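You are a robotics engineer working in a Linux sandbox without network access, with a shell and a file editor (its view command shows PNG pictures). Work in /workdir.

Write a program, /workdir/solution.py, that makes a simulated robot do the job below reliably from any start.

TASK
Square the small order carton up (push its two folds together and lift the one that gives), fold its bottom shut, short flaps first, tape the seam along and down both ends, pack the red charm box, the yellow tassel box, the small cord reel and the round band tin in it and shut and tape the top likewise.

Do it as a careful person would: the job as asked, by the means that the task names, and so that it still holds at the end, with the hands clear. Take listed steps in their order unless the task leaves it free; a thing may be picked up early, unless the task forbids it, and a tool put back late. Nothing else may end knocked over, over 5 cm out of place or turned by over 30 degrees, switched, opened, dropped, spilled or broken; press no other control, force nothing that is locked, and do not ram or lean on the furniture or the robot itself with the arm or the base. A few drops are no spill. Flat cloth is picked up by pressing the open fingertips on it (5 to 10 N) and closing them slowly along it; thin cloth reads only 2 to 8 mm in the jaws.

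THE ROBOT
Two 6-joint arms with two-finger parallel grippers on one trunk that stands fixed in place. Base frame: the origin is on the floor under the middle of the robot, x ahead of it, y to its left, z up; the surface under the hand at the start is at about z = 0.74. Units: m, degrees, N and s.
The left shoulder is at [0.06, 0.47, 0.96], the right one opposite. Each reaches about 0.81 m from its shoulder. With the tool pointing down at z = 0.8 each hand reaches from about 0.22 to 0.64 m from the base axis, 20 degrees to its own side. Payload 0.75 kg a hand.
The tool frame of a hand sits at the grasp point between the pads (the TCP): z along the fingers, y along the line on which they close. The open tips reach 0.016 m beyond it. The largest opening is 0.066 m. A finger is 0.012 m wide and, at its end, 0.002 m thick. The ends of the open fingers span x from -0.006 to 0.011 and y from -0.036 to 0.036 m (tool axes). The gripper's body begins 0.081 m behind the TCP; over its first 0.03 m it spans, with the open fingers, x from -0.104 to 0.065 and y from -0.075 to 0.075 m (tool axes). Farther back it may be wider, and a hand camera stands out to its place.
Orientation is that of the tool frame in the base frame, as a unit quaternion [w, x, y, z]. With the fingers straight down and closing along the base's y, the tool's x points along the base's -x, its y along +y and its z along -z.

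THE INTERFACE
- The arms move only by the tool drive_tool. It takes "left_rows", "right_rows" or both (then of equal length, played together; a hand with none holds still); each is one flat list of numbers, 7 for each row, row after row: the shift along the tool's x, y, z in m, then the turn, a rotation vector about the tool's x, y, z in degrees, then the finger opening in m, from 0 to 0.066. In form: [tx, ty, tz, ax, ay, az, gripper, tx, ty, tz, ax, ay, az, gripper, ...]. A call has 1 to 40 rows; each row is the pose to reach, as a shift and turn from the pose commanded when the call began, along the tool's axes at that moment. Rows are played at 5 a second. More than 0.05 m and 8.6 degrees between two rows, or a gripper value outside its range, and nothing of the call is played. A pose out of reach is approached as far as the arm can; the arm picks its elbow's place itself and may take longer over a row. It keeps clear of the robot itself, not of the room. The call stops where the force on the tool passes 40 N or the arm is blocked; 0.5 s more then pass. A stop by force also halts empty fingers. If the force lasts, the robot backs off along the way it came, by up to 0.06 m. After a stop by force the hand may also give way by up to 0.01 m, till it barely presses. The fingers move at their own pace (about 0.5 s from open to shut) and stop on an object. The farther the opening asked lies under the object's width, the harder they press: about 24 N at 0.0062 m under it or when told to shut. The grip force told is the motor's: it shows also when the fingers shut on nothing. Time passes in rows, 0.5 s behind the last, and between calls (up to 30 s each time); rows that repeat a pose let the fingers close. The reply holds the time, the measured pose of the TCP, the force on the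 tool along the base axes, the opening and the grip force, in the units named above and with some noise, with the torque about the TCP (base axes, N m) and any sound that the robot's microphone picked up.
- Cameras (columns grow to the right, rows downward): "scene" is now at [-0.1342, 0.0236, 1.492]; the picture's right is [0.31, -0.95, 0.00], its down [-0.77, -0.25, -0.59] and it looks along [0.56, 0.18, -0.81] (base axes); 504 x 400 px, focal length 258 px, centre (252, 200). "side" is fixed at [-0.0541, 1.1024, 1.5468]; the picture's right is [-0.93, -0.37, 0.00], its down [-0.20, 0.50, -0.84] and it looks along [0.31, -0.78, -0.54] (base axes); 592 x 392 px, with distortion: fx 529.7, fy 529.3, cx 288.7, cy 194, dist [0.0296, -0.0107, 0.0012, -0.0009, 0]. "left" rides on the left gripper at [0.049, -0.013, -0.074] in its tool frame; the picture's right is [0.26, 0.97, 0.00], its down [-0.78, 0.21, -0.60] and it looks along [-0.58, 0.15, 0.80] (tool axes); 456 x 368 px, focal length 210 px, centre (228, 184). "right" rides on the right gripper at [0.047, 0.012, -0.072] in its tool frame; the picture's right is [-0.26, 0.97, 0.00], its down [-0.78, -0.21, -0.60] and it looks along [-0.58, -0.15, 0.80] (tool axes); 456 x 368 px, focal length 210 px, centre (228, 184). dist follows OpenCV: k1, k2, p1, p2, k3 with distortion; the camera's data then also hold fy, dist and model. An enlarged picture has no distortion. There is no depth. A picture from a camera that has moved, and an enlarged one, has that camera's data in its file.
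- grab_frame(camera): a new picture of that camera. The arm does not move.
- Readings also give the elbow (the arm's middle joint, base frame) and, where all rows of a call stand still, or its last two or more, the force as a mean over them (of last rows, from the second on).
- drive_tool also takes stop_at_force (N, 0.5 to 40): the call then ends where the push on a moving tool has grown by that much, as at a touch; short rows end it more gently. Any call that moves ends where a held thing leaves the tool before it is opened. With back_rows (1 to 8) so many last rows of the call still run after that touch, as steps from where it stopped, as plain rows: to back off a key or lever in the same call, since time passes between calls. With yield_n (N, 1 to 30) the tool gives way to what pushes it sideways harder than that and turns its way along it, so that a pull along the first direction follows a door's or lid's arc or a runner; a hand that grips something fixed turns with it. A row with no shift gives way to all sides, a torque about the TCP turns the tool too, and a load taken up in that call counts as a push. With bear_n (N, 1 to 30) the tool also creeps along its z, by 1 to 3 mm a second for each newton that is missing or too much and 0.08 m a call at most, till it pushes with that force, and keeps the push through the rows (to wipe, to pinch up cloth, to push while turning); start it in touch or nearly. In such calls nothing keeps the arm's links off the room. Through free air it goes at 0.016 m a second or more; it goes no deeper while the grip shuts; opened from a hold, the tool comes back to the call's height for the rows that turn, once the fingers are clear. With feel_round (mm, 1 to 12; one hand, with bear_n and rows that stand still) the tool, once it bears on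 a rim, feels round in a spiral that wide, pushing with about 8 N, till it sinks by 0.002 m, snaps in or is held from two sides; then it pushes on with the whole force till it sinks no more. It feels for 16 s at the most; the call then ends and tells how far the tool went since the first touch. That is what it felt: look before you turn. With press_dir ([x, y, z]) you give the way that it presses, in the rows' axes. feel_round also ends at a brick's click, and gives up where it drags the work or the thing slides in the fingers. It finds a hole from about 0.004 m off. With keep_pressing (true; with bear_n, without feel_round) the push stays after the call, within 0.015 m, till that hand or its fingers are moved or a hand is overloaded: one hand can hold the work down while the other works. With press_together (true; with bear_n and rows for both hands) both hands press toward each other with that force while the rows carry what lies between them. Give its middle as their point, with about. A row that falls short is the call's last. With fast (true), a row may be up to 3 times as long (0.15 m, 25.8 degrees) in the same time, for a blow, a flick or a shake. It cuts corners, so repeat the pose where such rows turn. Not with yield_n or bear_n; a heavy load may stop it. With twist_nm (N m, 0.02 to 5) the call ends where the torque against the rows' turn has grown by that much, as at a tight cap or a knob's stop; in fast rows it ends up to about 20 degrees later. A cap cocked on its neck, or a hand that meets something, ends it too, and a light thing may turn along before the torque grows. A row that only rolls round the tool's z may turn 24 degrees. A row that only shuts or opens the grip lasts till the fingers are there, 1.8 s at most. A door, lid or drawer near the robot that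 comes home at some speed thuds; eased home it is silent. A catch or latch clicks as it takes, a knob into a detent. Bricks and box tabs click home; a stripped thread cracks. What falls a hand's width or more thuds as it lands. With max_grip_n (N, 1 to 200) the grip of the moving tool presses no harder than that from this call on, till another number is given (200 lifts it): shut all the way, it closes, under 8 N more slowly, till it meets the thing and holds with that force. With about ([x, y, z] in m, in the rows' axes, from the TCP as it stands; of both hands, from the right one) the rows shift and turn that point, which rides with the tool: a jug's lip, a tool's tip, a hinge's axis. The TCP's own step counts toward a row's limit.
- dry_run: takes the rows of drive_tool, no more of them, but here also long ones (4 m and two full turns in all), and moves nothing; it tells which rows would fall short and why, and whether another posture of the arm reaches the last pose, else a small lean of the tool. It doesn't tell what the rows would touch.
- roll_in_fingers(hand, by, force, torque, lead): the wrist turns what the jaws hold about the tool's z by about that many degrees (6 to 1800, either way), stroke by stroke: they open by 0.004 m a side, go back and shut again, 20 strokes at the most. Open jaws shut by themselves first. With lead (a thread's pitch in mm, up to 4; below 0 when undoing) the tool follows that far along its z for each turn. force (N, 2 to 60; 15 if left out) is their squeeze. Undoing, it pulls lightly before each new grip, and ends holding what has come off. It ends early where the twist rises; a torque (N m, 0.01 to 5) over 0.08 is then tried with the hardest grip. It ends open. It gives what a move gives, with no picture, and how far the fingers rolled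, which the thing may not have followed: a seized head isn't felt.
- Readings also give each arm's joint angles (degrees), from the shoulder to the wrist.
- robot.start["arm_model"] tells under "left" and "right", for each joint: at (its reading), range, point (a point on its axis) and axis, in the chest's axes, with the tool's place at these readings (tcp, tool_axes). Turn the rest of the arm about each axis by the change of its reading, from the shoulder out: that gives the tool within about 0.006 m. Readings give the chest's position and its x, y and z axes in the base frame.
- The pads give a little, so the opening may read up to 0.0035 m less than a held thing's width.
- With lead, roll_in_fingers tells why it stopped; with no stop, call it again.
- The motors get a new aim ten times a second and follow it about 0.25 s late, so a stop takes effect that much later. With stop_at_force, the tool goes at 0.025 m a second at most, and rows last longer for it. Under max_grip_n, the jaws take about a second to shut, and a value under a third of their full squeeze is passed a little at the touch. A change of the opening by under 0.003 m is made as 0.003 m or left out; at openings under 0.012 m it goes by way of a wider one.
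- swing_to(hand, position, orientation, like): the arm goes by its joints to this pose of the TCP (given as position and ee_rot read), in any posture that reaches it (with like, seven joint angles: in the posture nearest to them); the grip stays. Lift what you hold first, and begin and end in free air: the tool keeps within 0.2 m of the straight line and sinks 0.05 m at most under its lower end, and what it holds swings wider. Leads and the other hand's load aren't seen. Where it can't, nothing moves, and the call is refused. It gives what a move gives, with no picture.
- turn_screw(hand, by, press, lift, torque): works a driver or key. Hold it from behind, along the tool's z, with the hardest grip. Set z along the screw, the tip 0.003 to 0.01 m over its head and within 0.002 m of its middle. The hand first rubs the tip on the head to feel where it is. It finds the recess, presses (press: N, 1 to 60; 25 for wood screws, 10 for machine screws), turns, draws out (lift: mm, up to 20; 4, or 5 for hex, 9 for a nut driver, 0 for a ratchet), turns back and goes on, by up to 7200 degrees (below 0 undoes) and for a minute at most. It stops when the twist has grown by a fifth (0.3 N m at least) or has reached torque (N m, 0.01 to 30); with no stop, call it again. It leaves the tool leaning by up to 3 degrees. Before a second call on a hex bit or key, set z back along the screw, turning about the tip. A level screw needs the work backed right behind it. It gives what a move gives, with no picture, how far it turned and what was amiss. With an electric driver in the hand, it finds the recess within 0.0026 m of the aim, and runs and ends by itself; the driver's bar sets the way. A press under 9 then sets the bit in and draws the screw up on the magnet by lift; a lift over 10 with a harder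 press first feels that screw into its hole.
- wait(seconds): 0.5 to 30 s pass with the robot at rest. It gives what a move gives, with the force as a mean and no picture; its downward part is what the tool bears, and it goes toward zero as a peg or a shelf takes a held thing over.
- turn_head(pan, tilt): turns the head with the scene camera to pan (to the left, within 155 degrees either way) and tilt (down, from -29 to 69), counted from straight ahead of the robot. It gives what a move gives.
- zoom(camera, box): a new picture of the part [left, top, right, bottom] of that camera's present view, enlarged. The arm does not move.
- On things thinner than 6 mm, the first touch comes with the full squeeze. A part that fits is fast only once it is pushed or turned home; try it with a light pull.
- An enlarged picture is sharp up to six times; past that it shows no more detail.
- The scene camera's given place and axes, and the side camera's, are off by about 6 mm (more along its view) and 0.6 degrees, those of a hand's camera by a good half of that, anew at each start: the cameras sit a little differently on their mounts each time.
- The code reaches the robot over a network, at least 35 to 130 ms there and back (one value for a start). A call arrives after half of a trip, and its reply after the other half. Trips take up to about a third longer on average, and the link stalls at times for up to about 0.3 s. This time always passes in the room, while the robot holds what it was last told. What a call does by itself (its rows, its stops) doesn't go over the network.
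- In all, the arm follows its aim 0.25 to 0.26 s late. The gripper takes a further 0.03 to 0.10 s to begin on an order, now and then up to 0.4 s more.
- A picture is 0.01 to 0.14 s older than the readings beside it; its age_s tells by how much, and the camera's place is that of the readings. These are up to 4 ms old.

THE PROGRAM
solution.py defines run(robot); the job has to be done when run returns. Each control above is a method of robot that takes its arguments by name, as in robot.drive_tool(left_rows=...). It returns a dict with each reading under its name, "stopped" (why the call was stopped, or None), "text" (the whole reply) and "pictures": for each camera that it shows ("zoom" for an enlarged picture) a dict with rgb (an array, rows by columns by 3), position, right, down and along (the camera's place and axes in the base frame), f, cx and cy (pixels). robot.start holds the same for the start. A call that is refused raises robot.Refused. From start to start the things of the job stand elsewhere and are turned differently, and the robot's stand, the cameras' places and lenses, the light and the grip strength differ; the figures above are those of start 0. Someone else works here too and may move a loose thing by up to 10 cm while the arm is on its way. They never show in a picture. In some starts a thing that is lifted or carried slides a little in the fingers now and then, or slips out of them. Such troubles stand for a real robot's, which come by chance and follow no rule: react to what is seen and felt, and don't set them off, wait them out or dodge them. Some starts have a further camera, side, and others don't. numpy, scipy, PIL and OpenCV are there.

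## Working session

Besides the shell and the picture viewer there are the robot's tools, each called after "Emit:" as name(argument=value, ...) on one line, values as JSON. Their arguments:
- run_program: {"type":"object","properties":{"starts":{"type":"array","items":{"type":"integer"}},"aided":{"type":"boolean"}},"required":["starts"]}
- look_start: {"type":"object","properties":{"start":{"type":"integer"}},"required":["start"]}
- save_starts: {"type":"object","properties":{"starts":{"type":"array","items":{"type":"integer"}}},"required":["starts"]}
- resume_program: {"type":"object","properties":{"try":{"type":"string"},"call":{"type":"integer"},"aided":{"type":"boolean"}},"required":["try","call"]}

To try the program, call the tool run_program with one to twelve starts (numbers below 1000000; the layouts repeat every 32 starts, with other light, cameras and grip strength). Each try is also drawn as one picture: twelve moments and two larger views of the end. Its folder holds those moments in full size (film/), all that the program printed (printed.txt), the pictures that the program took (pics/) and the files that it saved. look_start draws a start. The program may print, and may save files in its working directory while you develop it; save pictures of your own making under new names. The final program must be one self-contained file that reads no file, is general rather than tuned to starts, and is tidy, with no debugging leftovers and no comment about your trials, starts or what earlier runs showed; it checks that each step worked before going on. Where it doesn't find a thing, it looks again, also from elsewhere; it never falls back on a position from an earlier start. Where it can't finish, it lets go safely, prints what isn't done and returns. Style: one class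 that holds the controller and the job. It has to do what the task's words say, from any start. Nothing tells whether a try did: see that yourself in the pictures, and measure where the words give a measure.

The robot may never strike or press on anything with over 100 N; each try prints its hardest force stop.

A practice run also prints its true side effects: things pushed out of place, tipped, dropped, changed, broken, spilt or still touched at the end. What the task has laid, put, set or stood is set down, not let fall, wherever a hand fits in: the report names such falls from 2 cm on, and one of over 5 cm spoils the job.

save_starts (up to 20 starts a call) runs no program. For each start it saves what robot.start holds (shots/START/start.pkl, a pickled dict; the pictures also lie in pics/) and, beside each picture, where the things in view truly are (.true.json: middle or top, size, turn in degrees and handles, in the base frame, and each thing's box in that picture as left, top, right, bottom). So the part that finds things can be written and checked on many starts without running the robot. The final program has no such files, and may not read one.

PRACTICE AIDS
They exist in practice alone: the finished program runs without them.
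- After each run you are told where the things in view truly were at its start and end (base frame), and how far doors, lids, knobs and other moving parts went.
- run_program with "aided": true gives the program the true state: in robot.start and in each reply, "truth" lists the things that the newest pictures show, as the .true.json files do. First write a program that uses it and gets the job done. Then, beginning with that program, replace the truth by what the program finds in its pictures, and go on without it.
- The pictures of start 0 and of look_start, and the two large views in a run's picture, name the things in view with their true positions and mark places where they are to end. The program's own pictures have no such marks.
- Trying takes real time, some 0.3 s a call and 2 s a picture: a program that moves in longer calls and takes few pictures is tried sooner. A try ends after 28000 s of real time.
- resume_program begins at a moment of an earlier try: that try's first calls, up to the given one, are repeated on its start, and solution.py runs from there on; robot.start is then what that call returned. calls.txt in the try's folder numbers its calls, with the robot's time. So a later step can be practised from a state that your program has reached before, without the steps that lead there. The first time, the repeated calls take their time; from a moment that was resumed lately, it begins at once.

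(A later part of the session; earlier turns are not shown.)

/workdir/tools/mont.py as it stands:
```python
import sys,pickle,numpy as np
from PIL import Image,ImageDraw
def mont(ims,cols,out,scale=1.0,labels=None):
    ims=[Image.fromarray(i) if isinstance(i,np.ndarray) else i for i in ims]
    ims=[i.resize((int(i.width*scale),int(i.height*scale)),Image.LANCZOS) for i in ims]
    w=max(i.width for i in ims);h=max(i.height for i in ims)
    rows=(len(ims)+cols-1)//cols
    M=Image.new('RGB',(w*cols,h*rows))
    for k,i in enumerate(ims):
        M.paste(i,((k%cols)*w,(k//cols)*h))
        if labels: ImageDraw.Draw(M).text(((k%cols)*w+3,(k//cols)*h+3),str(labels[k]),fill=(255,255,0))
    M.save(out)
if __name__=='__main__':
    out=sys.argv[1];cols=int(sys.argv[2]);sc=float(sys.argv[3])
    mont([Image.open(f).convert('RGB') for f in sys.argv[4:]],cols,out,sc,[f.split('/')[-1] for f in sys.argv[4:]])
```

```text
truly, parts that move: small order carton back bottom flap turns from 90 (shut) to 0 (open) degrees: 0 at the start, -4 to 90.4 on the way, 90 at the end; small order carton back wall turns from 90 (shut) to 0 (open) degrees: 178 at the start, 45 to 178 on the way, 90.3 at the end; small order carton left bottom flap turns from 90 (shut) to 0 (open) degrees: 0 at the start, 0 to 157.8 on the way, 89.7 at the end; small order carton back top flap turns from 90 (shut) to 0 (open) degrees: 0 at the start, -77.6 to 90.5 on the way, 89.4 at the end; small order carton front bottom flap turns from 90 (shut) to 0 (open) degrees: 0 at the start, -2.8 to 90.6 on the way, 90 at the end; small order carton left wall turns from 90 (shut) to 0 (open) degrees: 2 at the start, 2 to 135 on the way, 89.7 at the end; small order carton front top flap turns from 90 (shut) to 0 (open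) degrees: 0 at the start, -13.4 to 90.3 on the way, 90.3 at the end; small order carton left top flap turns from 90 (shut) to 0 (open) degrees: 0 at the start, 0 to 94.3 on the way, 90 at the end
Trying again to square the carton, because the fold did not give.
Trying again to square the carton, because the fold did not give.
Trying again to tape the bottom, because the tape does not cover the seam and the near end.
Trying again to tape the bottom, because the tape does not cover the seam and the near end.
Trying again to tape the bottom, because the tape does not cover the seam and the near end.
Trying again to tape the bottom, because the tape does not cover the seam and the near end.
Trying again to tape the bottom, because the tape does not cover the seam and the near end.
Trying again to tape the bottom, because the tape does not cover the seam and the near end.
Trying again to tape the top, because the tape does not cover the seam and the near end.
Trying again to tape the top, because the tape does not cover the seam and the near end.
Trying again to tape the top, because the tape does not cover the seam and the near end.
Trying again to tape the top, because the tape does not cover the seam and the near end.
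Trying again to tape the top, because the tape gun is not in the hand.

start 126: the program ran to its end; ended at 1090 s after 594 calls; force stops 0; side effects: none; picture: runs/096_start126/film.png
truly, at the start (base frame, m): small order carton middle [0.391, 0.121, 0.742], turned -68.0 degrees; red charm box middle [0.353, 0.405, 0.758], turned -108.0 degrees; small order carton inside top [0.35, 0.104, 0.828], turned -68.0 degrees; yellow tassel box middle [0.614, 0.361, 0.756], turned -176.0 degrees; small cord reel middle [0.335, -0.265, 0.759], turned -12.0 degrees; round band tin middle [0.638, -0.129, 0.755], turned 96.0 degrees; small order carton left wall middle [0.378, 0.154, 0.749], turned to 2.0 degrees (shut 90.0, open 0.0); small order carton left top flap middle [0.461, 0.188, 0.749], turned to 0.0 degrees (shut 90.0, open 0.0); small order carton left bottom flap middle [0.295, 0.119, 0.749], turned to 0.0 degrees (shut 90.0, open 0.0); small order carton front top flap middle [0.478, 0.157, 0.742], turned to 0.0 degrees (shut 90.0, open 0.0); small order carton back bottom flap middle [0.369, -0.072, 0.752], turned to 0.0 degrees (shut 90.0, open 0.0); small order carton front bottom flap middle [0.304, 0.085, 0.742], turned to 0.0 degrees (shut 90.0, open 0.0); small order carton back wall middle [0.456, -0.036, 0.752], turned to 178.0 degrees (shut 90.0, open 0.0); small order carton back top flap middle [0.543, 0.0, 0.752], turned to 0.0 degrees (shut 90.0, open 0.0)
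truly, at the end (base frame, m): small order carton middle [0.436, -0.056, 0.792], turned -41.0 degrees; red charm box middle [0.337, -0.135, 0.765], turned 136.0 degrees; small order carton inside top [0.38, -0.122, 0.748], turned -41.0 degrees; yellow tassel box middle [0.382, -0.075, 0.763], turned 137.0 degrees; small cord reel middle [0.365, -0.152, 0.8], turned 63.0 degrees; round band tin middle [0.347, -0.073, 0.797], turned -152.0 degrees; small order carton back top flap middle [0.354, -0.157, 0.843], turned to 90.2 degrees (shut 90.0, open 0.0); small order carton right top flap middle [0.441, -0.175, 0.834], turned to 96.5 degrees (shut 90.0, open 0.0); small order carton back wall middle [0.326, -0.19, 0.792], turned to 91.1 degrees (shut 90.0, open 0.0); small order carton right wall middle [0.474, -0.202, 0.792], turned to 88.9 degrees (shut 90.0, open 0.0); small order carton front top flap middle [0.408, -0.089, 0.843], turned to 90.3 degrees (shut 90.0, open 0.0); red tape gun middle [0.544, -0.335, 0.769], turned 0.0 degrees; small order carton left top flap middle [0.322, -0.071, 0.839], turned to 90.0 degrees (shut 90.0, open 0.0)
truly, parts that move: small order carton left wall turns from 90 (shut) to 0 (open) degrees: 2 at the start, 2 to 135 on the way, 88.9 at the end; small order carton left top flap turns from 90 (shut) to 0 (open) degrees: 0 at the start, 0 to 97 on the way, 90 at the end; small order carton left bottom flap turns from 90 (shut) to 0 (open) degrees: 0 at the start, 0 to 154.2 on the way, 89.7 at the end; small order carton front top flap turns from 90 (shut) to 0 (open) degrees: 0 at the start, -10.6 to 90.3 on the way, 90.3 at the end; small order carton back bottom flap turns from 90 (shut) to 0 (open) degrees: 0 at the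 start, 0 to 90.4 on the way, 90 at the end; small order carton front bottom flap turns from 90 (shut) to 0 (open) degrees: 0 at the start, 0 to 90.6 on the way, 90 at the end; small order carton back wall turns from 90 (shut) to 0 (open) degrees: 178 at the start, 45 to 178 on the way, 91.1 at the end; small order carton back top flap turns from 90 (shut) to 0 (open) degrees: 0 at the start, -77.7 to 90.4 on the way, 90.2 at the end

start 127: the program ran to its end; ended at 914 s after 525 calls; force stops 9, the hardest at 56 N; side effects: order carton left top is still touched; order carton right top is still touched; picture: runs/096_start127/film.png
truly, at the start (base frame, m): small order carton middle [0.404, 0.063, 0.742], turned -84.0 degrees; red charm box middle [0.375, 0.298, 0.758], turned 52.0 degrees; small order carton inside top [0.359, 0.058, 0.828], turned -84.0 degrees; yellow tassel box middle [0.553, 0.326, 0.756], turned 67.0 degrees; small cord reel middle [0.308, -0.314, 0.759], turned -66.0 degrees; round band tin middle [0.494, -0.25, 0.755], turned 6.0 degrees; small order carton back bottom flap middle [0.329, -0.116, 0.752], turned to 0.0 degrees (shut 90.0, open 0.0); small order carton back wall middle [0.423, -0.106, 0.752], turned to 178.0 degrees (shut 90.0, open 0.0); small order carton back top flap middle [0.516, -0.095, 0.752], turned to 0.0 degrees (shut 90.0, open 0.0); small order carton front bottom flap middle [0.31, 0.053, 0.742], turned to 0.0 degrees (shut 90.0, open 0.0); small order carton left bottom flap middle [0.31, 0.088, 0.749], turned to 0.0 degrees (shut 90.0, open 0.0); small order carton left wall middle [0.4, 0.098, 0.749], turned to 2.0 degrees (shut 90.0, open 0.0); small order carton front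 top flap middle [0.497, 0.074, 0.742], turned to 0.0 degrees (shut 90.0, open 0.0); small order carton left top flap middle [0.489, 0.108, 0.749], turned to 0.0 degrees (shut 90.0, open 0.0); red tape gun middle [0.529, -0.402, 0.769], turned -8.0 degrees
truly, at the end (base frame, m): small order carton middle [0.471, 0.02, 0.792], turned -81.0 degrees; red charm box middle [0.348, 0.039, 0.765], turned -82.0 degrees; small order carton inside top [0.386, 0.005, 0.748], turned -81.0 degrees; yellow tassel box middle [0.431, 0.045, 0.763], turned 98.0 degrees; small cord reel middle [0.356, -0.056, 0.774], turned 6.0 degrees; round band tin middle [0.396, 0.063, 0.791], turned -40.0 degrees; small order carton right top flap middle [0.399, -0.079, 0.821], turned to 115.4 degrees (shut 90.0, open 0.0); small order carton right wall middle [0.406, -0.117, 0.792], turned to 88.2 degrees (shut 90.0, open 0.0); small order carton left top flap middle [0.374, 0.081, 0.844], turned to 83.5 degrees (shut 90.0, open 0.0); small order carton left wall middle [0.366, 0.123, 0.792], turned to 88.2 degrees (shut 90.0, open 0.0); small order carton right bottom flap middle [0.398, -0.075, 0.745], turned to 89.7 degrees (shut 90.0, open 0.0); small order carton left bottom flap middle [0.374, 0.081, 0.745], turned to 89.7 degrees (shut 90.0, open 0.0); small order carton front bottom flap middle [0.429, 0.012, 0.742], turned to 90.0 degrees (shut 90.0, open 0.0); small order carton front top flap middle [0.471, 0.02, 0.886], turned to -0.2 degrees (shut 90.0, open 0.0); small order carton back bottom flap middle [0.343, -0.007, 0.742], turned to 90.0 degrees (shut 90.0, open 0.0); small order carton back wall middle [0.301, -0.014, 0.792], turned to 91.8 degrees (shut 90.0, open 0.0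)
truly, parts that move: small order carton back bottom flap turns from 90 (shut) to 0 (open) degrees: 0 at the start, 0 to 90.4 on the way, 90 at the end; small order carton back wall turns from 90 (shut) to 0 (open) degrees: 178 at the start, 45 to 178 on the way, 91.8 at the end; small order carton back top flap turns from 90 (shut) to 0 (open) degrees: 0 at the start, -77.3 to 2.7 on the way, -31.1 at the end; small order carton front bottom flap turns from 90 (shut) to 0 (open) degrees: 0 at the start, 0 to 90.6 on the way, 90 at the end; small order carton left bottom flap turns from 90 (shut) to 0 (open) degrees: 0 at the start, 0 to 159.5 on the way, 89.7 at the end; small order carton left wall turns from 90 (shut) to 0 (open) degrees: 2 at the start, 2 to 135 on the way, 88.2 at the end; small order carton front top flap turns from 90 (shut) to 0 (open) degrees: 0 at the start, -12.7 to 7.7 on the way, -0.2 at the end; small order carton left top flap turns from 90 (shut) to 0 (open) degrees: 0 at the start, 0 to 96.3 on the way, 83.5 at the end
Trying again to fold the near top flap, because the near flap did not fold.
Trying again to fold the near top flap, because stopped in row 3 (right hand): the force on the tool passed its limit at 46 N (the readings are from after the stop).
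Trying again to fold the near top flap, because stopped in row 4 (right hand): the force on the tool passed its limit at 49 N (the readings are from after the stop).
Trying again to fold the near top flap, because stopped in row 4 (right hand): the force on the tool passed its limit at 49 N (the readings are from after the stop).
Trying again to fold the near top flap, because stopped in row 4 (right hand): the force on the tool passed its limit at 56 N (the readings are from after the stop).
Trying again to fold the near top flap, because stopped in row 4 (right hand): the force on the tool passed its limit at 51 N (the readings are from after the stop).
Trying again to fold the near top flap, because stopped in row 4 (right hand): the force on the tool passed its limit at 55 N (the readings are from after the stop).
Stopped because stopped in row 4 (right hand): the force on the tool passed its limit at 51 N (the readings are from after the stop). Not done: fold the near top flap; fold the far top flap; tape the top.

start 128: the program ran to its end; ended at 1085 s after 587 calls; force stops 0; side effects: none; picture: runs/096_start128/film.png
truly, at the start (base frame, m): small order carton middle [0.432, 0.135, 0.742], turned -90.0 degrees; red charm box middle [0.384, 0.394, 0.758], turned -149.0 degrees; small order carton inside top [0.387, 0.135, 0.828], turned -90.0 degrees; yellow tassel box middle [0.562, 0.394, 0.756], turned 148.0 degrees; small cord reel middle [0.285, -0.196, 0.759], turned 19.0 degrees; round band tin middle [0.524, -0.213, 0.755], turned 101.0 degrees; small order carton back bottom flap middle [0.338, -0.035, 0.752], turned to 0.0 degrees (shut 90.0, open 0.0); small order carton back wall middle [0.432, -0.035, 0.752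], turned to 178.0 degrees (shut 90.0, open 0.0); small order carton front bottom flap middle [0.338, 0.135, 0.742], turned to 0.0 degrees (shut 90.0, open 0.0); small order carton back top flap middle [0.526, -0.035, 0.752], turned to 0.0 degrees (shut 90.0, open 0.0); small order carton left bottom flap middle [0.342, 0.17, 0.749], turned to 0.0 degrees (shut 90.0, open 0.0); small order carton left wall middle [0.432, 0.17, 0.749], turned to 2.0 degrees (shut 90.0, open 0.0); small order carton front top flap middle [0.526, 0.135, 0.742], turned to 0.0 degrees (shut 90.0, open 0.0); small order carton left top flap middle [0.522, 0.17, 0.749], turned to 0.0 degrees (shut 90.0, open 0.0); red tape gun middle [0.461, -0.338, 0.769], turned 5.0 degrees; white yarn cone middle [0.707, 0.55, 0.807], turned 90.0 degrees
truly, at the end (base frame, m): small order carton middle [0.438, -0.053, 0.792], turned -40.0 degrees; red charm box middle [0.345, -0.135, 0.764], turned 142.0 degrees; small order carton inside top [0.382, -0.12, 0.748], turned -40.0 degrees; yellow tassel box middle [0.389, -0.074, 0.763], turned -37.0 degrees; small cord reel middle [0.367, -0.149, 0.8], turned 47.0 degrees; round band tin middle [0.353, -0.07, 0.794], turned -99.0 degrees; small order carton back top flap middle [0.357, -0.156, 0.843], turned to 90.2 degrees (shut 90.0, open 0.0); small order carton right top flap middle [0.444, -0.172, 0.834], turned to 96.2 degrees (shut 90.0, open 0.0); red tape gun middle [0.462, -0.345, 0.769], turned 0.0 degrees; small order carton back wall middle [0.329, -0.189, 0.792], turned to 91.1 degrees (shut 90.0, open 0.0); small order carton right wall middle [0.477, -0.199, 0.792], turned to 88.9 degrees (shut 90.0, open 0.0); small order carton front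 top flap middle [0.41, -0.086, 0.843], turned to 90.3 degrees (shut 90.0, open 0.0); small order carton left top flap middle [0.323, -0.07, 0.839], turned to 90.1 degrees (shut 90.0, open 0.0)
truly, parts that move: small order carton back bottom flap turns from 90 (shut) to 0 (open) degrees: 0 at the start, 0 to 90.5 on the way, 90 at the end; small order carton back wall turns from 90 (shut) to 0 (open) degrees: 178 at the start, 45 to 178 on the way, 91.1 at the end; small order carton front bottom flap turns from 90 (shut) to 0 (open) degrees: 0 at the start, 0 to 90.8 on the way, 90 at the end; small order carton back top flap turns from 90 (shut) to 0 (open) degrees: 0 at the start, -77.2 to 90.4 on the way, 90.2 at the end; small order carton left bottom flap turns from 90 (shut) to 0 (open) degrees: 0 at the start, 0 to 159.8 on the way, 89.7 at the end; small order carton left wall turns from 90 (shut) to 0 (open) degrees: 2 at the start, 2 to 135 on the way, 88.9 at the end; small order carton front top flap turns from 90 (shut) to 0 (open) degrees: 0 at the start, -12.8 to 90.3 on the way, 90.3 at the end; small order carton left top flap turns from 90 (shut) to 0 (open) degrees: 0 at the start, 0 to 102.6 on the way, 90.1 at the end

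start 129: the program ran to its end; ended at 1121 s after 613 calls; force stops 0; side effects: none; picture: runs/096_start129/film.png
truly, at the start (base frame, m): small order carton middle [0.382, 0.135, 0.742], turned -90.0 degrees; red charm box middle [0.344, 0.331, 0.758], turned 79.0 degrees; small order carton inside top [0.337, 0.135, 0.828], turned -90.0 degrees; yellow tassel box middle [0.461, 0.319, 0.756], turned 41.0 degrees; small cord reel middle [0.291, -0.211, 0.759], turned 142.0 degrees; round band tin middle [0.402, -0.225, 0.755], turned -90.0 degrees; small order carton back bottom flap middle [0.288, -0.035, 0.752], turned to 0.0 degrees (shut 90.0, open 0.0); small order carton back wall middle [0.382, -0.035, 0.752], turned to 178.0 degrees (shut 90.0, open 0.0); small order carton left wall middle [0.382, 0.17, 0.749], turned to 2.0 degrees (shut 90.0, open 0.0); small order carton front bottom flap middle [0.288, 0.135, 0.742], turned to 0.0 degrees (shut 90.0, open 0.0); small order carton left top flap middle [0.472, 0.17, 0.749], turned to 0.0 degrees (shut 90.0, open 0.0); small order carton left bottom flap middle [0.292, 0.17, 0.749], turned to 0.0 degrees (shut 90.0, open 0.0); small order carton back top flap middle [0.476, -0.035, 0.752], turned to 0.0 degrees (shut 90.0, open 0.0); small order carton front top flap middle [0.476, 0.135, 0.742], turned to 0.0 degrees (shut 90.0, open 0.0); white yarn cone middle [0.657, 0.55, 0.807], turned 90.0 degrees; red tape gun middle [0.411, -0.338, 0.769], turned 5.0 degrees
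truly, at the end (base frame, m): small order carton middle [0.44, -0.043, 0.792], turned -40.0 degrees; red charm box middle [0.346, -0.115, 0.765], turned -40.0 degrees; small order carton inside top [0.385, -0.109, 0.748], turned -40.0 degrees; yellow tassel box middle [0.395, -0.059, 0.763], turned 140.0 degrees; small cord reel middle [0.369, -0.132, 0.8], turned 172.0 degrees; round band tin middle [0.359, -0.054, 0.794], turned 44.0 degrees; red tape gun middle [0.408, -0.34, 0.769], turned 0.0 degrees; small order carton back top flap middle [0.359, -0.145, 0.843], turned to 90.2 degrees (shut 90.0, open 0.0); small order carton right top flap middle [0.446, -0.161, 0.836], turned to 94.6 degrees (shut 90.0, open 0.0); small order carton back wall middle [0.331, -0.178, 0.792], turned to 91.1 degrees (shut 90.0, open 0.0); small order carton right wall middle [0.479, -0.188, 0.792], turned to 88.9 degrees (shut 90.0, open 0.0); small order carton front top flap middle [0.413, -0.076, 0.843], turned to 90.3 degrees (shut 90.0, open 0.0); small order carton left top flap middle [0.326, -0.059, 0.839], turned to 90.1 degrees (shut 90.0, open 0.0)
truly, parts that move: small order carton back bottom flap turns from 90 (shut) to 0 (open) degrees: 0 at the start, 0 to 90.5 on the way, 90 at the end; small order carton back wall turns from 90 (shut) to 0 (open) degrees: 178 at the start, 45 to 178 on the way, 91.1 at the end; small order carton left wall turns from 90 (shut) to 0 (open) degrees: 2 at the start, 2 to 135 on the way, 88.9 at the end; small order carton front bottom flap turns from 90 (shut) to 0 (open) degrees: 0 at the start, 0 to 90.6 on the way, 90 at the end; small order carton left top flap turns from 90 (shut) to 0 (open) degrees: 0 at the start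, 0 to 101.8 on the way, 90.1 at the end; small order carton left bottom flap turns from 90 (shut) to 0 (open) degrees: 0 at the start, 0 to 157 on the way, 89.7 at the end; small order carton back top flap turns from 90 (shut) to 0 (open) degrees: 0 at the start, -77.9 to 90.5 on the way, 90.2 at the end; small order carton front top flap turns from 90 (shut) to 0 (open) degrees: 0 at the start, -11.9 to 90.3 on the way, 90.3 at the end

start 130: the program ran to its end; ended at 1131 s after 595 calls; force stops 0; side effects: none; picture: runs/096_start130/film.png
truly, at the start (base frame, m): red charm box middle [0.38, 0.356, 0.758], turned -53.0 degrees; small order carton inside top [0.419, 0.16, 0.828], turned -92.0 degrees; yellow tassel box middle [0.57, 0.349, 0.756], turned 171.0 degrees; small cord reel middle [0.293, -0.185, 0.759], turned -68.0 degrees; round band tin middle [0.53, -0.217, 0.755], turned -103.0 degrees; small order carton back bottom flap middle [0.366, -0.009, 0.752], turned to 0.0 degrees (shut 90.0, open 0.0); small order carton back wall middle [0.459, -0.011, 0.752], turned to 178.0 degrees (shut 90.0, open 0.0); small order carton right wall middle [0.458, -0.047, 0.745], turned to 2.0 degrees (shut 90.0, open 0.0); small order carton front bottom flap middle [0.37, 0.161, 0.742], turned to 0.0 degrees (shut 90.0, open 0.0); small order carton back top flap middle [0.553, -0.014, 0.752], turned to 0.0 degrees (shut 90.0, open 0.0); small order carton right top flap middle [0.548, -0.049, 0.745], turned to -0.0 degrees (shut 90.0, open 0.0); small order carton left bottom flap middle [0.375, 0.196, 0.749], turned to 0.0 degrees (shut 90.0, open 0.0); small order carton left wall middle [0.465, 0.194, 0.749], turned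 to 2.0 degrees (shut 90.0, open 0.0); small order carton left top flap middle [0.555, 0.191, 0.749], turned to 0.0 degrees (shut 90.0, open 0.0); small order carton front top flap middle [0.558, 0.156, 0.742], turned to 0.0 degrees (shut 90.0, open 0.0); red tape gun middle [0.511, -0.362, 0.769], turned 11.0 degrees
truly, at the end (base frame, m): small order carton middle [0.43, -0.059, 0.792], turned -38.0 degrees; red charm box middle [0.324, -0.139, 0.765], turned 147.0 degrees; small order carton inside top [0.377, -0.127, 0.748], turned -38.0 degrees; yellow tassel box middle [0.376, -0.073, 0.763], turned 145.0 degrees; small cord reel middle [0.36, -0.155, 0.8], turned 43.0 degrees; round band tin middle [0.336, -0.084, 0.791], turned -21.0 degrees; small order carton back top flap middle [0.352, -0.163, 0.843], turned to 90.2 degrees (shut 90.0, open 0.0); small order carton right top flap middle [0.44, -0.177, 0.835], turned to 95.4 degrees (shut 90.0, open 0.0); small order carton back wall middle [0.325, -0.197, 0.792], turned to 91.0 degrees (shut 90.0, open 0.0); small order carton right wall middle [0.474, -0.203, 0.792], turned to 89.0 degrees (shut 90.0, open 0.0); red tape gun middle [0.524, -0.372, 0.769], turned -1.0 degrees; small order carton front top flap middle [0.404, -0.093, 0.843], turned to 90.3 degrees (shut 90.0, open 0.0); small order carton left top flap middle [0.316, -0.079, 0.839], turned to 90.0 degrees (shut 90.0, open 0.0); small order carton back bottom flap middle [0.352, -0.163, 0.742], turned to 90.0 degrees (shut 90.0, open 0.0)
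truly, parts that move: small order carton back bottom flap turns from 90 (shut) to 0 (open) degrees: 0 at the start, 0 to 90.6 on the way, 90 at the end; small order carton back wall turns from 90 (shut) to 0 (open) degrees: 178 at the start, 45 to 178 on the way, 91 at the end; small order carton right wall turns from 90 (shut) to 0 (open) degrees: 2 at the start, 2 to 135 on the way, 89 at the end; small order carton front bottom flap turns from 90 (shut) to 0 (open) degrees: 0 at the start, 0 to 90.6 on the way, 90 at the end; small order carton back top flap turns from 90 (shut) to 0 (open) degrees: 0 at the start, -76.9 to 90.4 on the way, 90.2 at the end; small order carton right top flap turns from 90 (shut) to 0 (open) degrees: -0 at the start, -0 to 156.6 on the way, 95.4 at the end; small order carton left bottom flap turns from 90 (shut) to 0 (open) degrees: 0 at the start, 0 to 160.3 on the way, 89.7 at the end; small order carton left wall turns from 90 (shut) to 0 (open) degrees: 2 at the start, 2 to 135 on the way, 89 at the end

start 131: the program ran to its end; ended at 1063 s after 580 calls; force stops 0; side effects: none; picture: runs/096_start131/film.png
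truly, at the start (base frame, m): small order carton middle [0.482, 0.085, 0.742], turned -90.0 degrees; red charm box middle [0.385, 0.302, 0.758], turned 31.0 degrees; small order carton inside top [0.437, 0.085, 0.828], turned -90.0 degrees; yellow tassel box middle [0.58, 0.335, 0.756], turned -119.0 degrees; small cord reel middle [0.578, -0.247, 0.759], turned -15.0 degrees; round band tin middle [0.444, -0.256, 0.755], turned 23.0 degrees; small order carton left bottom flap middle [0.392, 0.12, 0.749], turned to 0.0 degrees (shut 90.0, open 0.0); small order carton back bottom flap middle [0.388, -0.085, 0.752], turned to 0.0 degrees (shut 90.0, open 0.0); small order carton front bottom flap middle [0.388, 0.085, 0.742], turned to 0.0 degrees (shut 90.0, open 0.0); small order carton left wall middle [0.482, 0.12, 0.749], turned to 2.0 degrees (shut 90.0, open 0.0); small order carton back wall middle [0.482, -0.085, 0.752], turned to 178.0 degrees (shut 90.0, open 0.0); small order carton left top flap middle [0.572, 0.12, 0.749], turned to 0.0 degrees (shut 90.0, open 0.0); small order carton front top flap middle [0.576, 0.085, 0.742], turned to 0.0 degrees (shut 90.0, open 0.0); small order carton back top flap middle [0.576, -0.085, 0.752], turned to 0.0 degrees (shut 90.0, open 0.0); red tape gun middle [0.511, -0.388, 0.769], turned 5.0 degrees
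truly, at the end (base frame, m): small order carton middle [0.436, -0.057, 0.792], turned -40.0 degrees; red charm box middle [0.342, -0.136, 0.764], turned -36.0 degrees; small order carton inside top [0.381, -0.123, 0.748], turned -40.0 degrees; yellow tassel box middle [0.388, -0.077, 0.763], turned 146.0 degrees; small cord reel middle [0.364, -0.15, 0.8], turned 103.0 degrees; round band tin middle [0.351, -0.073, 0.794], turned 106.0 degrees; small order carton back top flap middle [0.355, -0.159, 0.843], turned to 90.2 degrees (shut 90.0, open 0.0); small order carton right top flap middle [0.442, -0.175, 0.835], turned to 96.0 degrees (shut 90.0, open 0.0); small order carton back wall middle [0.327, -0.192, 0.792], turned to 90.9 degrees (shut 90.0, open 0.0); red tape gun middle [0.516, -0.397, 0.769], turned -7.0 degrees; small order carton right wall middle [0.476, -0.202, 0.792], turned to 89.1 degrees (shut 90.0, open 0.0); small order carton front top flap middle [0.409, -0.09, 0.843], turned to 90.3 degrees (shut 90.0, open 0.0); small order carton left top flap middle [0.322, -0.074, 0.839], turned to 90.0 degrees (shut 90.0, open 0.0)
truly, parts that move: small order carton left bottom flap turns from 90 (shut) to 0 (open) degrees: 0 at the start, 0 to 152.8 on the way, 89.7 at the end; small order carton back bottom flap turns from 90 (shut) to 0 (open) degrees: 0 at the start, -4.1 to 90.4 on the way, 90 at the end; small order carton front bottom flap turns from 90 (shut) to 0 (open) degrees: 0 at the start, -3.7 to 90.5 on the way, 90 at the end; small order carton left wall turns from 90 (shut) to 0 (open) degrees: 2 at the start, 2 to 135 on the way, 89.1 at the end; small order carton back wall turns from 90 (shut) to 0 (open) degrees: 178 at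 the start, 45 to 178 on the way, 90.9 at the end; small order carton left top flap turns from 90 (shut) to 0 (open) degrees: 0 at the start, 0 to 90.1 on the way, 90 at the end; small order carton front top flap turns from 90 (shut) to 0 (open) degrees: 0 at the start, -13.7 to 90.3 on the way, 90.3 at the end; small order carton back top flap turns from 90 (shut) to 0 (open) degrees: 0 at the start, -78.5 to 90.3 on the way, 90.2 at the end

start 132: the program ran to its end; ended at 1198 s after 686 calls; force stops 0; side effects: none; picture: runs/096_start132/film.png
truly, at the start (base frame, m): small order carton middle [0.303, 0.154, 0.742], turned -82.0 degrees; red charm box middle [0.31, 0.366, 0.758], turned 0.0 degrees; small order carton inside top [0.259, 0.149, 0.828], turned -82.0 degrees; yellow tassel box middle [0.541, 0.374, 0.756], turned -102.0 degrees; small cord reel middle [0.362, -0.2, 0.759], turned 77.0 degrees; round band tin middle [0.509, -0.179, 0.755], turned -79.0 degrees; small order carton back wall middle [0.325, -0.014, 0.752], turned to 178.0 degrees (shut 90.0, open 0.0); small order carton back bottom flap middle [0.232, -0.026, 0.752], turned to 0.0 degrees (shut 90.0, open 0.0); small order carton back top flap middle [0.418, -0.001, 0.752], turned to 0.0 degrees (shut 90.0, open 0.0); small order carton front bottom flap middle [0.21, 0.142, 0.742], turned to 0.0 degrees (shut 90.0, open 0.0); small order carton left wall middle [0.298, 0.189, 0.749], turned to 2.0 degrees (shut 90.0, open 0.0); small order carton left bottom flap middle [0.209, 0.177, 0.749], turned to 0.0 degrees (shut 90.0, open 0.0); small order carton front top flap middle [0.396, 0.167, 0.742], turned to 0.0 degrees (shut 90.0, open 0.0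); small order carton left top flap middle [0.387, 0.201, 0.749], turned to 0.0 degrees (shut 90.0, open 0.0)
truly, at the end (base frame, m): small order carton middle [0.437, -0.054, 0.792], turned -41.0 degrees; red charm box middle [0.335, -0.129, 0.765], turned -40.0 degrees; small order carton inside top [0.38, -0.12, 0.748], turned -41.0 degrees; yellow tassel box middle [0.391, -0.071, 0.763], turned 141.0 degrees; small cord reel middle [0.364, -0.148, 0.8], turned 147.0 degrees; round band tin middle [0.352, -0.076, 0.792], turned 22.0 degrees; small order carton back top flap middle [0.353, -0.155, 0.843], turned to 90.2 degrees (shut 90.0, open 0.0); red tape gun middle [0.449, -0.362, 0.769], turned -8.0 degrees; small order carton right top flap middle [0.44, -0.173, 0.834], turned to 96.3 degrees (shut 90.0, open 0.0); small order carton back wall middle [0.325, -0.187, 0.792], turned to 91.0 degrees (shut 90.0, open 0.0); small order carton right wall middle [0.473, -0.201, 0.792], turned to 89.0 degrees (shut 90.0, open 0.0); small order carton front top flap middle [0.408, -0.087, 0.843], turned to 90.3 degrees (shut 90.0, open 0.0); small order carton left top flap middle [0.322, -0.069, 0.839], turned to 90.0 degrees (shut 90.0, open 0.0)
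truly, parts that move: small order carton back wall turns from 90 (shut) to 0 (open) degrees: 178 at the start, 45 to 178 on the way, 91 at the end; small order carton back bottom flap turns from 90 (shut) to 0 (open) degrees: 0 at the start, 0 to 90.4 on the way, 90 at the end; small order carton back top flap turns from 90 (shut) to 0 (open) degrees: 0 at the start, -79.6 to 90.4 on the way, 90.2 at the end; small order carton front bottom flap turns from 90 (shut) to 0 (open) degrees: 0 at the start, 0 to 90.6 on the way, 90 at the end; small order carton left wall turns from 90 (shut) to 0 (open) degrees: 2 at the start, 2 to 135 on the way, 89 at the end; small order carton left bottom flap turns from 90 (shut) to 0 (open) degrees: 0 at the start, 0 to 158.3 on the way, 89.7 at the end; small order carton front top flap turns from 90 (shut) to 0 (open) degrees: 0 at the start, -13.3 to 90.3 on the way, 90.3 at the end; small order carton left top flap turns from 90 (shut) to 0 (open) degrees: 0 at the start, 0 to 97.5 on the way, 90 at the end
Trying again to square the carton, because the carton lay too far under the robot's platform to open.
Trying again to pack the round band tin, because a finger landed on something beside the round band tin.

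start 133: the program ran to its end; ended at 1082 s after 578 calls; force stops 0; side effects: none; picture: runs/096_start133/film.png
truly, at the start (base frame, m): small order carton middle [0.432, 0.035, 0.742], turned -90.0 degrees; red charm box middle [0.51, 0.212, 0.758], turned 163.0 degrees; small order carton inside top [0.387, 0.035, 0.828], turned -90.0 degrees; yellow tassel box middle [0.428, 0.364, 0.756], turned 176.0 degrees; small cord reel middle [0.357, -0.335, 0.759], turned -90.0 degrees; round band tin middle [0.553, -0.308, 0.755], turned -155.0 degrees; small order carton back bottom flap middle [0.338, -0.135, 0.752], turned to 0.0 degrees (shut 90.0, open 0.0); small order carton back wall middle [0.432, -0.135, 0.752], turned to 178.0 degrees (shut 90.0, open 0.0); small order carton front bottom flap middle [0.338, 0.035, 0.742], turned to 0.0 degrees (shut 90.0, open 0.0); small order carton back top flap middle [0.526, -0.135, 0.752], turned to 0.0 degrees (shut 90.0, open 0.0); small order carton left bottom flap middle [0.342, 0.07, 0.749], turned to 0.0 degrees (shut 90.0, open 0.0); small order carton left wall middle [0.432, 0.07, 0.749], turned to 2.0 degrees (shut 90.0, open 0.0); small order carton front top flap middle [0.526, 0.035, 0.742], turned to 0.0 degrees (shut 90.0, open 0.0); small order carton left top flap middle [0.522, 0.07, 0.749], turned to 0.0 degrees (shut 90.0, open 0.0); red tape gun middle [0.461, -0.438, 0.769], turned 5.0 degrees
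truly, at the end (base frame, m): small order carton middle [0.435, -0.051, 0.792], turned -37.0 degrees; red charm box middle [0.341, -0.126, 0.765], turned 145.0 degrees; small order carton inside top [0.383, -0.12, 0.748], turned -37.0 degrees; yellow tassel box middle [0.383, -0.066, 0.763], turned -36.0 degrees; small cord reel middle [0.375, -0.147, 0.799], turned 0.0 degrees; round band tin middle [0.354, -0.069, 0.794], turned 1.0 degrees; small order carton back top flap middle [0.356, -0.155, 0.843], turned to 90.1 degrees (shut 90.0, open 0.0); red tape gun middle [0.45, -0.426, 0.769], turned 15.0 degrees; small order carton right top flap middle [0.446, -0.168, 0.833], turned to 97.7 degrees (shut 90.0, open 0.0); small order carton back wall middle [0.33, -0.189, 0.792], turned to 90.0 degrees (shut 90.0, open 0.0); small order carton right wall middle [0.48, -0.194, 0.792], turned to 90.0 degrees (shut 90.0, open 0.0); small order carton front top flap middle [0.409, -0.085, 0.843], turned to 90.3 degrees (shut 90.0, open 0.0); small order carton left top flap middle [0.32, -0.072, 0.839], turned to 90.0 degrees (shut 90.0, open 0.0)
truly, parts that move: small order carton back bottom flap turns from 90 (shut) to 0 (open) degrees: 0 at the start, -1.5 to 90.5 on the way, 90 at the end; small order carton back wall turns from 90 (shut) to 0 (open) degrees: 178 at the start, 45 to 178 on the way, 90 at the end; small order carton front bottom flap turns from 90 (shut) to 0 (open) degrees: 0 at the start, -1.5 to 90.5 on the way, 90 at the end; small order carton back top flap turns from 90 (shut) to 0 (open) degrees: 0 at the start, -79.2 to 90.5 on the way, 90.1 at the end; small order carton left bottom flap turns from 90 (shut) to 0 (open) degrees: 0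 at the start, 0 to 155.2 on the way, 89.7 at the end; small order carton left wall turns from 90 (shut) to 0 (open) degrees: 2 at the start, 2 to 135 on the way, 90 at the end; small order carton front top flap turns from 90 (shut) to 0 (open) degrees: 0 at the start, -14.8 to 90.3 on the way, 90.3 at the end; small order carton left top flap turns from 90 (shut) to 0 (open) degrees: 0 at the start, 0 to 93.6 on the way, 90 at the end

start 134: the program ran to its end; ended at 1174 s after 608 calls; force stops 0; side effects: none; picture: runs/096_start134/film.png
truly, at the start (base frame, m): red charm box middle [0.368, 0.224, 0.758], turned 154.0 degrees; small order carton inside top [0.422, -0.049, 0.828], turned -82.0 degrees; yellow tassel box middle [0.508, 0.327, 0.756], turned 67.0 degrees; small cord reel middle [0.324, -0.385, 0.759], turned 87.0 degrees; round band tin middle [0.577, -0.363, 0.755], turned -115.0 degrees; small order carton left bottom flap middle [0.372, -0.02, 0.749], turned to 0.0 degrees (shut 90.0, open 0.0); small order carton left wall middle [0.461, -0.008, 0.749], turned to 2.0 degrees (shut 90.0, open 0.0); small order carton front bottom flap middle [0.373, -0.056, 0.742], turned to 0.0 degrees (shut 90.0, open 0.0); small order carton back bottom flap middle [0.397, -0.224, 0.752], turned to 0.0 degrees (shut 90.0, open 0.0); small order carton left top flap middle [0.551, 0.004, 0.749], turned to 0.0 degrees (shut 90.0, open 0.0); small order carton front top flap middle [0.559, -0.03, 0.742], turned to 0.0 degrees (shut 90.0, open 0.0); small order carton back wall middle [0.49, -0.211, 0.752], turned to 178.0 degrees (shut 90.0, open 0.0); small order carton back top flap middle [0.582, -0.198, 0.752], turned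 to 0.0 degrees (shut 90.0, open 0.0)
truly, at the end (base frame, m): small order carton middle [0.434, -0.052, 0.792], turned -41.0 degrees; red charm box middle [0.332, -0.116, 0.765], turned -47.0 degrees; small order carton inside top [0.377, -0.118, 0.748], turned -41.0 degrees; yellow tassel box middle [0.375, -0.059, 0.763], turned -44.0 degrees; small cord reel middle [0.356, -0.139, 0.802], turned 176.0 degrees; round band tin middle [0.345, -0.067, 0.796], turned -4.0 degrees; small order carton back top flap middle [0.351, -0.153, 0.843], turned to 90.2 degrees (shut 90.0, open 0.0); small order carton right top flap middle [0.437, -0.171, 0.838], turned to 91.1 degrees (shut 90.0, open 0.0); small order carton back wall middle [0.323, -0.186, 0.792], turned to 91.1 degrees (shut 90.0, open 0.0); small order carton right wall middle [0.471, -0.199, 0.792], turned to 88.9 degrees (shut 90.0, open 0.0); red tape gun middle [0.503, -0.498, 0.769], turned 0.0 degrees; small order carton front top flap middle [0.406, -0.085, 0.843], turned to 90.3 degrees (shut 90.0, open 0.0); small order carton left top flap middle [0.319, -0.067, 0.839], turned to 90.1 degrees (shut 90.0, open 0.0)
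truly, parts that move: small order carton left bottom flap turns from 90 (shut) to 0 (open) degrees: 0 at the start, 0 to 159.4 on the way, 89.7 at the end; small order carton left wall turns from 90 (shut) to 0 (open) degrees: 2 at the start, 2 to 135 on the way, 88.9 at the end; small order carton front bottom flap turns from 90 (shut) to 0 (open) degrees: 0 at the start, 0 to 90.5 on the way, 90 at the end; small order carton back bottom flap turns from 90 (shut) to 0 (open) degrees: 0 at the start, 0 to 90.4 on the way, 90 at the end; small order carton left top flap turns from 90 (shut) to 0 (open) degrees: 0 at the start, 0 to 96.7 on the way, 90.1 at the end; small order carton front top flap turns from 90 (shut) to 0 (open) degrees: 0 at the start, -13.1 to 90.3 on the way, 90.3 at the end; small order carton back wall turns from 90 (shut) to 0 (open) degrees: 178 at the start, 45 to 178 on the way, 91.1 at the end; small order carton back top flap turns from 90 (shut) to 0 (open) degrees: 0 at the start, -78.1 to 90.3 on the way, 90.2 at the end
```

```bash
cd /workdir && cp solution.py final_096.py
ls runs/096_start127 runs/096_start127/film | head -30; ls runs/096_start127/pics | tail -32 | tr '\n' ' '; tail -75 runs/096_start127/calls.txt | cut -c1-110 | awk 'NR%3==0' | head -30
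```

```text
runs/096_start127:
calls.txt
film
film.png
pics
printed.txt
solution.py

runs/096_start127/film:
00_0s.png
01_14s.png
02_47s.png
03_85s.png
04_127s.png
05_187s.png
06_318s.png
07_450s.png
08_591s.png
09_692s.png
10_811s.png
11_914s.png
507_zoom.json 507_zoom.png 510_zoom.json 510_zoom.png 511_left.json 511_left.png 512_right.json 512_right.png 514_zoom.json 514_zoom.png 527_zoom.json 527_zoom.png 530_zoom.json 530_zoom.png 539_zoom.json 539_zoom.png 542_zoom.json 542_zoom.png 543_left.json 543_left.png 544_right.json 544_right.png 553_zoom.json 553_zoom.png 556_zoom.json 556_zoom.png 557_left.json 557_left.png 558_right.json 558_right.png 560_zoom.json 560_zoom.png 453 776.9 s drive_tool
456 780.2 s drive_tool
459 787.7 s zoom
462 796.7 s zoom
465 799.3 s drive_tool
468 802.7 s drive_tool
471 807.3 s drive_tool
474 812.2 s drive_tool
477 818.6 s drive_tool
480 830.0 s drive_tool
483 841.1 s drive_tool
486 849.0 s drive_tool
489 860.1 s zoom
492 868.2 s zoom
495 869.8 s drive_tool
498 873.5 s drive_tool
501 878.7 s drive_tool
504 885.5 s drive_tool
507 890.3 s grab_frame
510 892.5 s zoom
513 896.6 s drive_tool
516 902.2 s drive_tool
519 906.2 s drive_tool
522 910.2 s drive_tool
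525 914.2 s drive_tool
```

View /workdir/runs/096_start127/film.png

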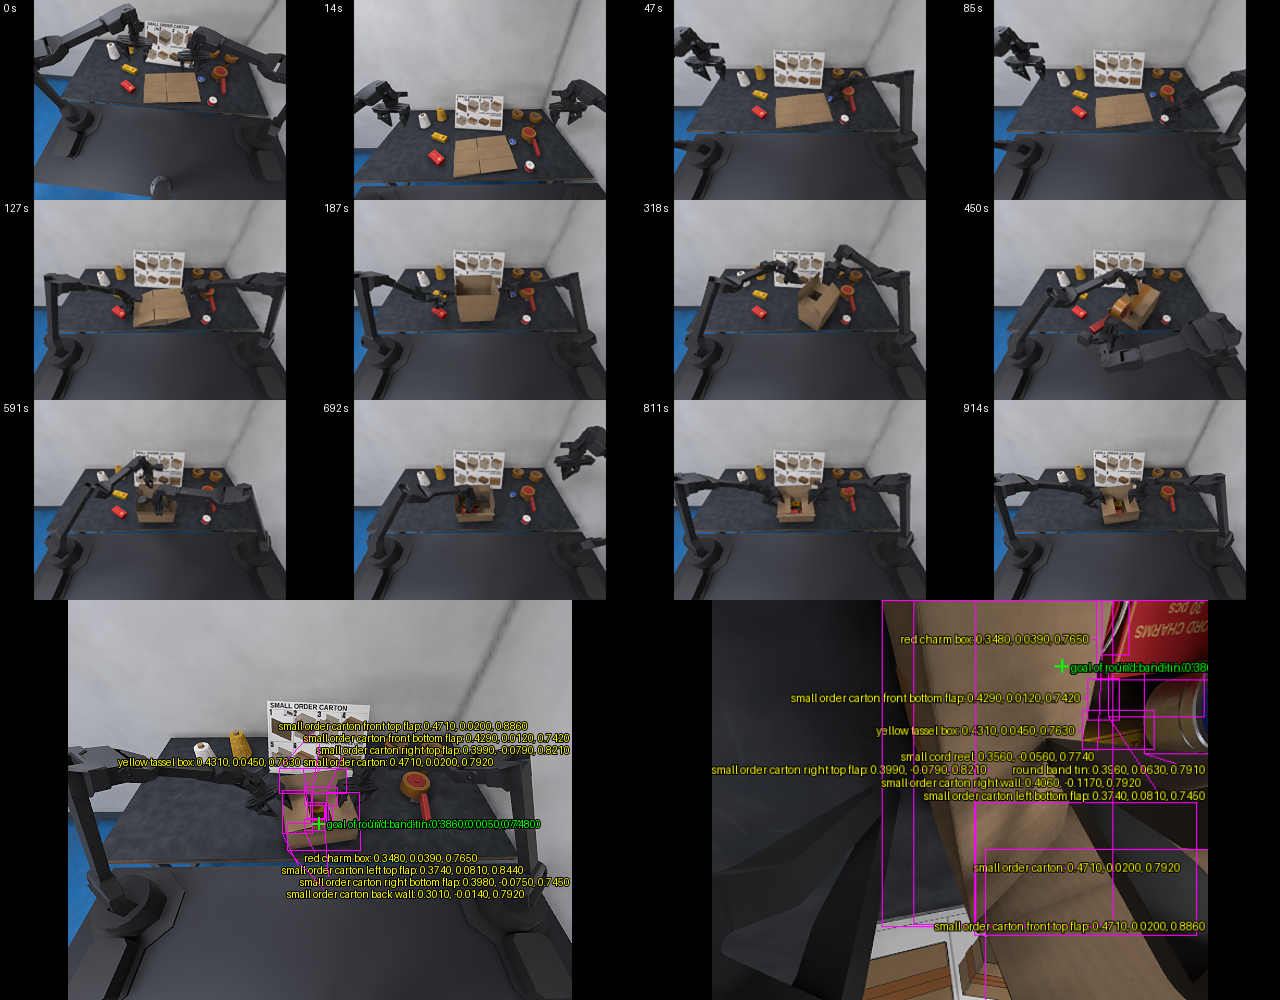

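```bash
cd /workdir && tail -14 runs/096_start127/calls.txt | cut -c1-200; ls runs/096_start127/pics | grep png | tail -36 | tr '\n' ' '; cat tools/pics.py
```

```text
512 895.6 s drive_tool
513 896.6 s drive_tool
514 898.8 s drive_tool
515 900.4 s drive_tool
516 902.2 s drive_tool
517 903.8 s drive_tool
518 904.8 s drive_tool
519 906.2 s drive_tool
520 907.5 s drive_tool
521 908.8 s drive_tool
522 910.2 s drive_tool
523 911.5 s drive_tool
524 912.9 s drive_tool
525 914.2 s drive_tool
374_zoom.png 376_zoom.png 378_left.png 382_left.png 396_zoom.png 410_zoom.png 411_zoom.png 413_left.png 417_left.png 430_zoom.png 442_zoom.png 443_zoom.png 445_right.png 448_right.png 460_zoom.png 474_zoom.png 475_zoom.png 477_right.png 480_right.png 493_zoom.png 507_zoom.png 510_zoom.png 511_left.png 512_right.png 514_zoom.png 527_zoom.png 530_zoom.png 539_zoom.png 542_zoom.png 543_left.png 544_right.png 553_zoom.png 556_zoom.png 557_left.png 558_right.png 560_zoom.png """pics.py run scale cols call [call..]: montage of the pictures taken at these calls"""
import sys,glob,os,subprocess
run=sorted(glob.glob(f'runs/{sys.argv[1]}*'))[0]; calls=[l.split() for l in open(run+'/calls.txt')]
z=[int(c[0]) for c in calls if c[3] in('zoom','grab_frame')]
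F=sorted(f for f in glob.glob(run+'/pics/*.png') if not f.split('/')[-1].startswith('000'))
zf=[f for f in F if 'zoom' in f]; zz=[int(c[0]) for c in calls if c[3]=='zoom'][-len(zf):]
subprocess.run(['python3','tools/mont.py','view/a.png',sys.argv[3],sys.argv[2]]+[zf[min(range(len(zz)),key=lambda i:abs(zz[i]-int(c)))] for c in sys.argv[4:]],check=True); print('ok')
```

```bash
cd /workdir && P=runs/096_start127/pics; python3 tools/mont.py view/a.png 4 0.65 $P/493_zoom.png $P/507_zoom.png $P/510_zoom.png $P/514_zoom.png $P/527_zoom.png $P/530_zoom.png $P/539_zoom.png $P/560_zoom.png; awk '$1>=424' runs/096_start127/calls.txt | awk '{printf "%s:%s ", $1, substr($4,1,2)}'
```

```text
424:dr 425:dr 426:dr 427:zo 428:zo 429:dr 430:gr 431:dr 432:dr 433:gr 434:dr 435:dr 436:dr 437:dr 438:dr 439:dr 440:dr 441:dr 442:dr 443:dr 444:wa 445:dr 446:zo 447:dr 448:dr 449:dr 450:dr 451:dr 452:dr 453:dr 454:dr 455:dr 456:dr 457:dr 458:dr 459:zo 460:dr 461:dr 462:zo 463:gr 464:gr 465:dr 466:zo 467:dr 468:dr 469:dr 470:dr 471:dr 472:dr 473:dr 474:dr 475:dr 476:wa 477:dr 478:zo 479:dr 480:dr 481:zo 482:dr 483:dr 484:dr 485:dr 486:dr 487:dr 488:dr 489:zo 490:dr 491:dr 492:zo 493:gr 494:gr 495:dr 496:dr 497:dr 498:dr 499:dr 500:dr 501:dr 502:dr 503:zo 504:dr 505:dr 506:zo 507:gr 508:gr 509:dr 510:zo 511:dr 512:dr 513:dr 514:dr 515:dr 516:dr 517:dr 518:dr 519:dr 520:dr 521:dr 522:dr 523:dr 524:dr 525:dr 
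```

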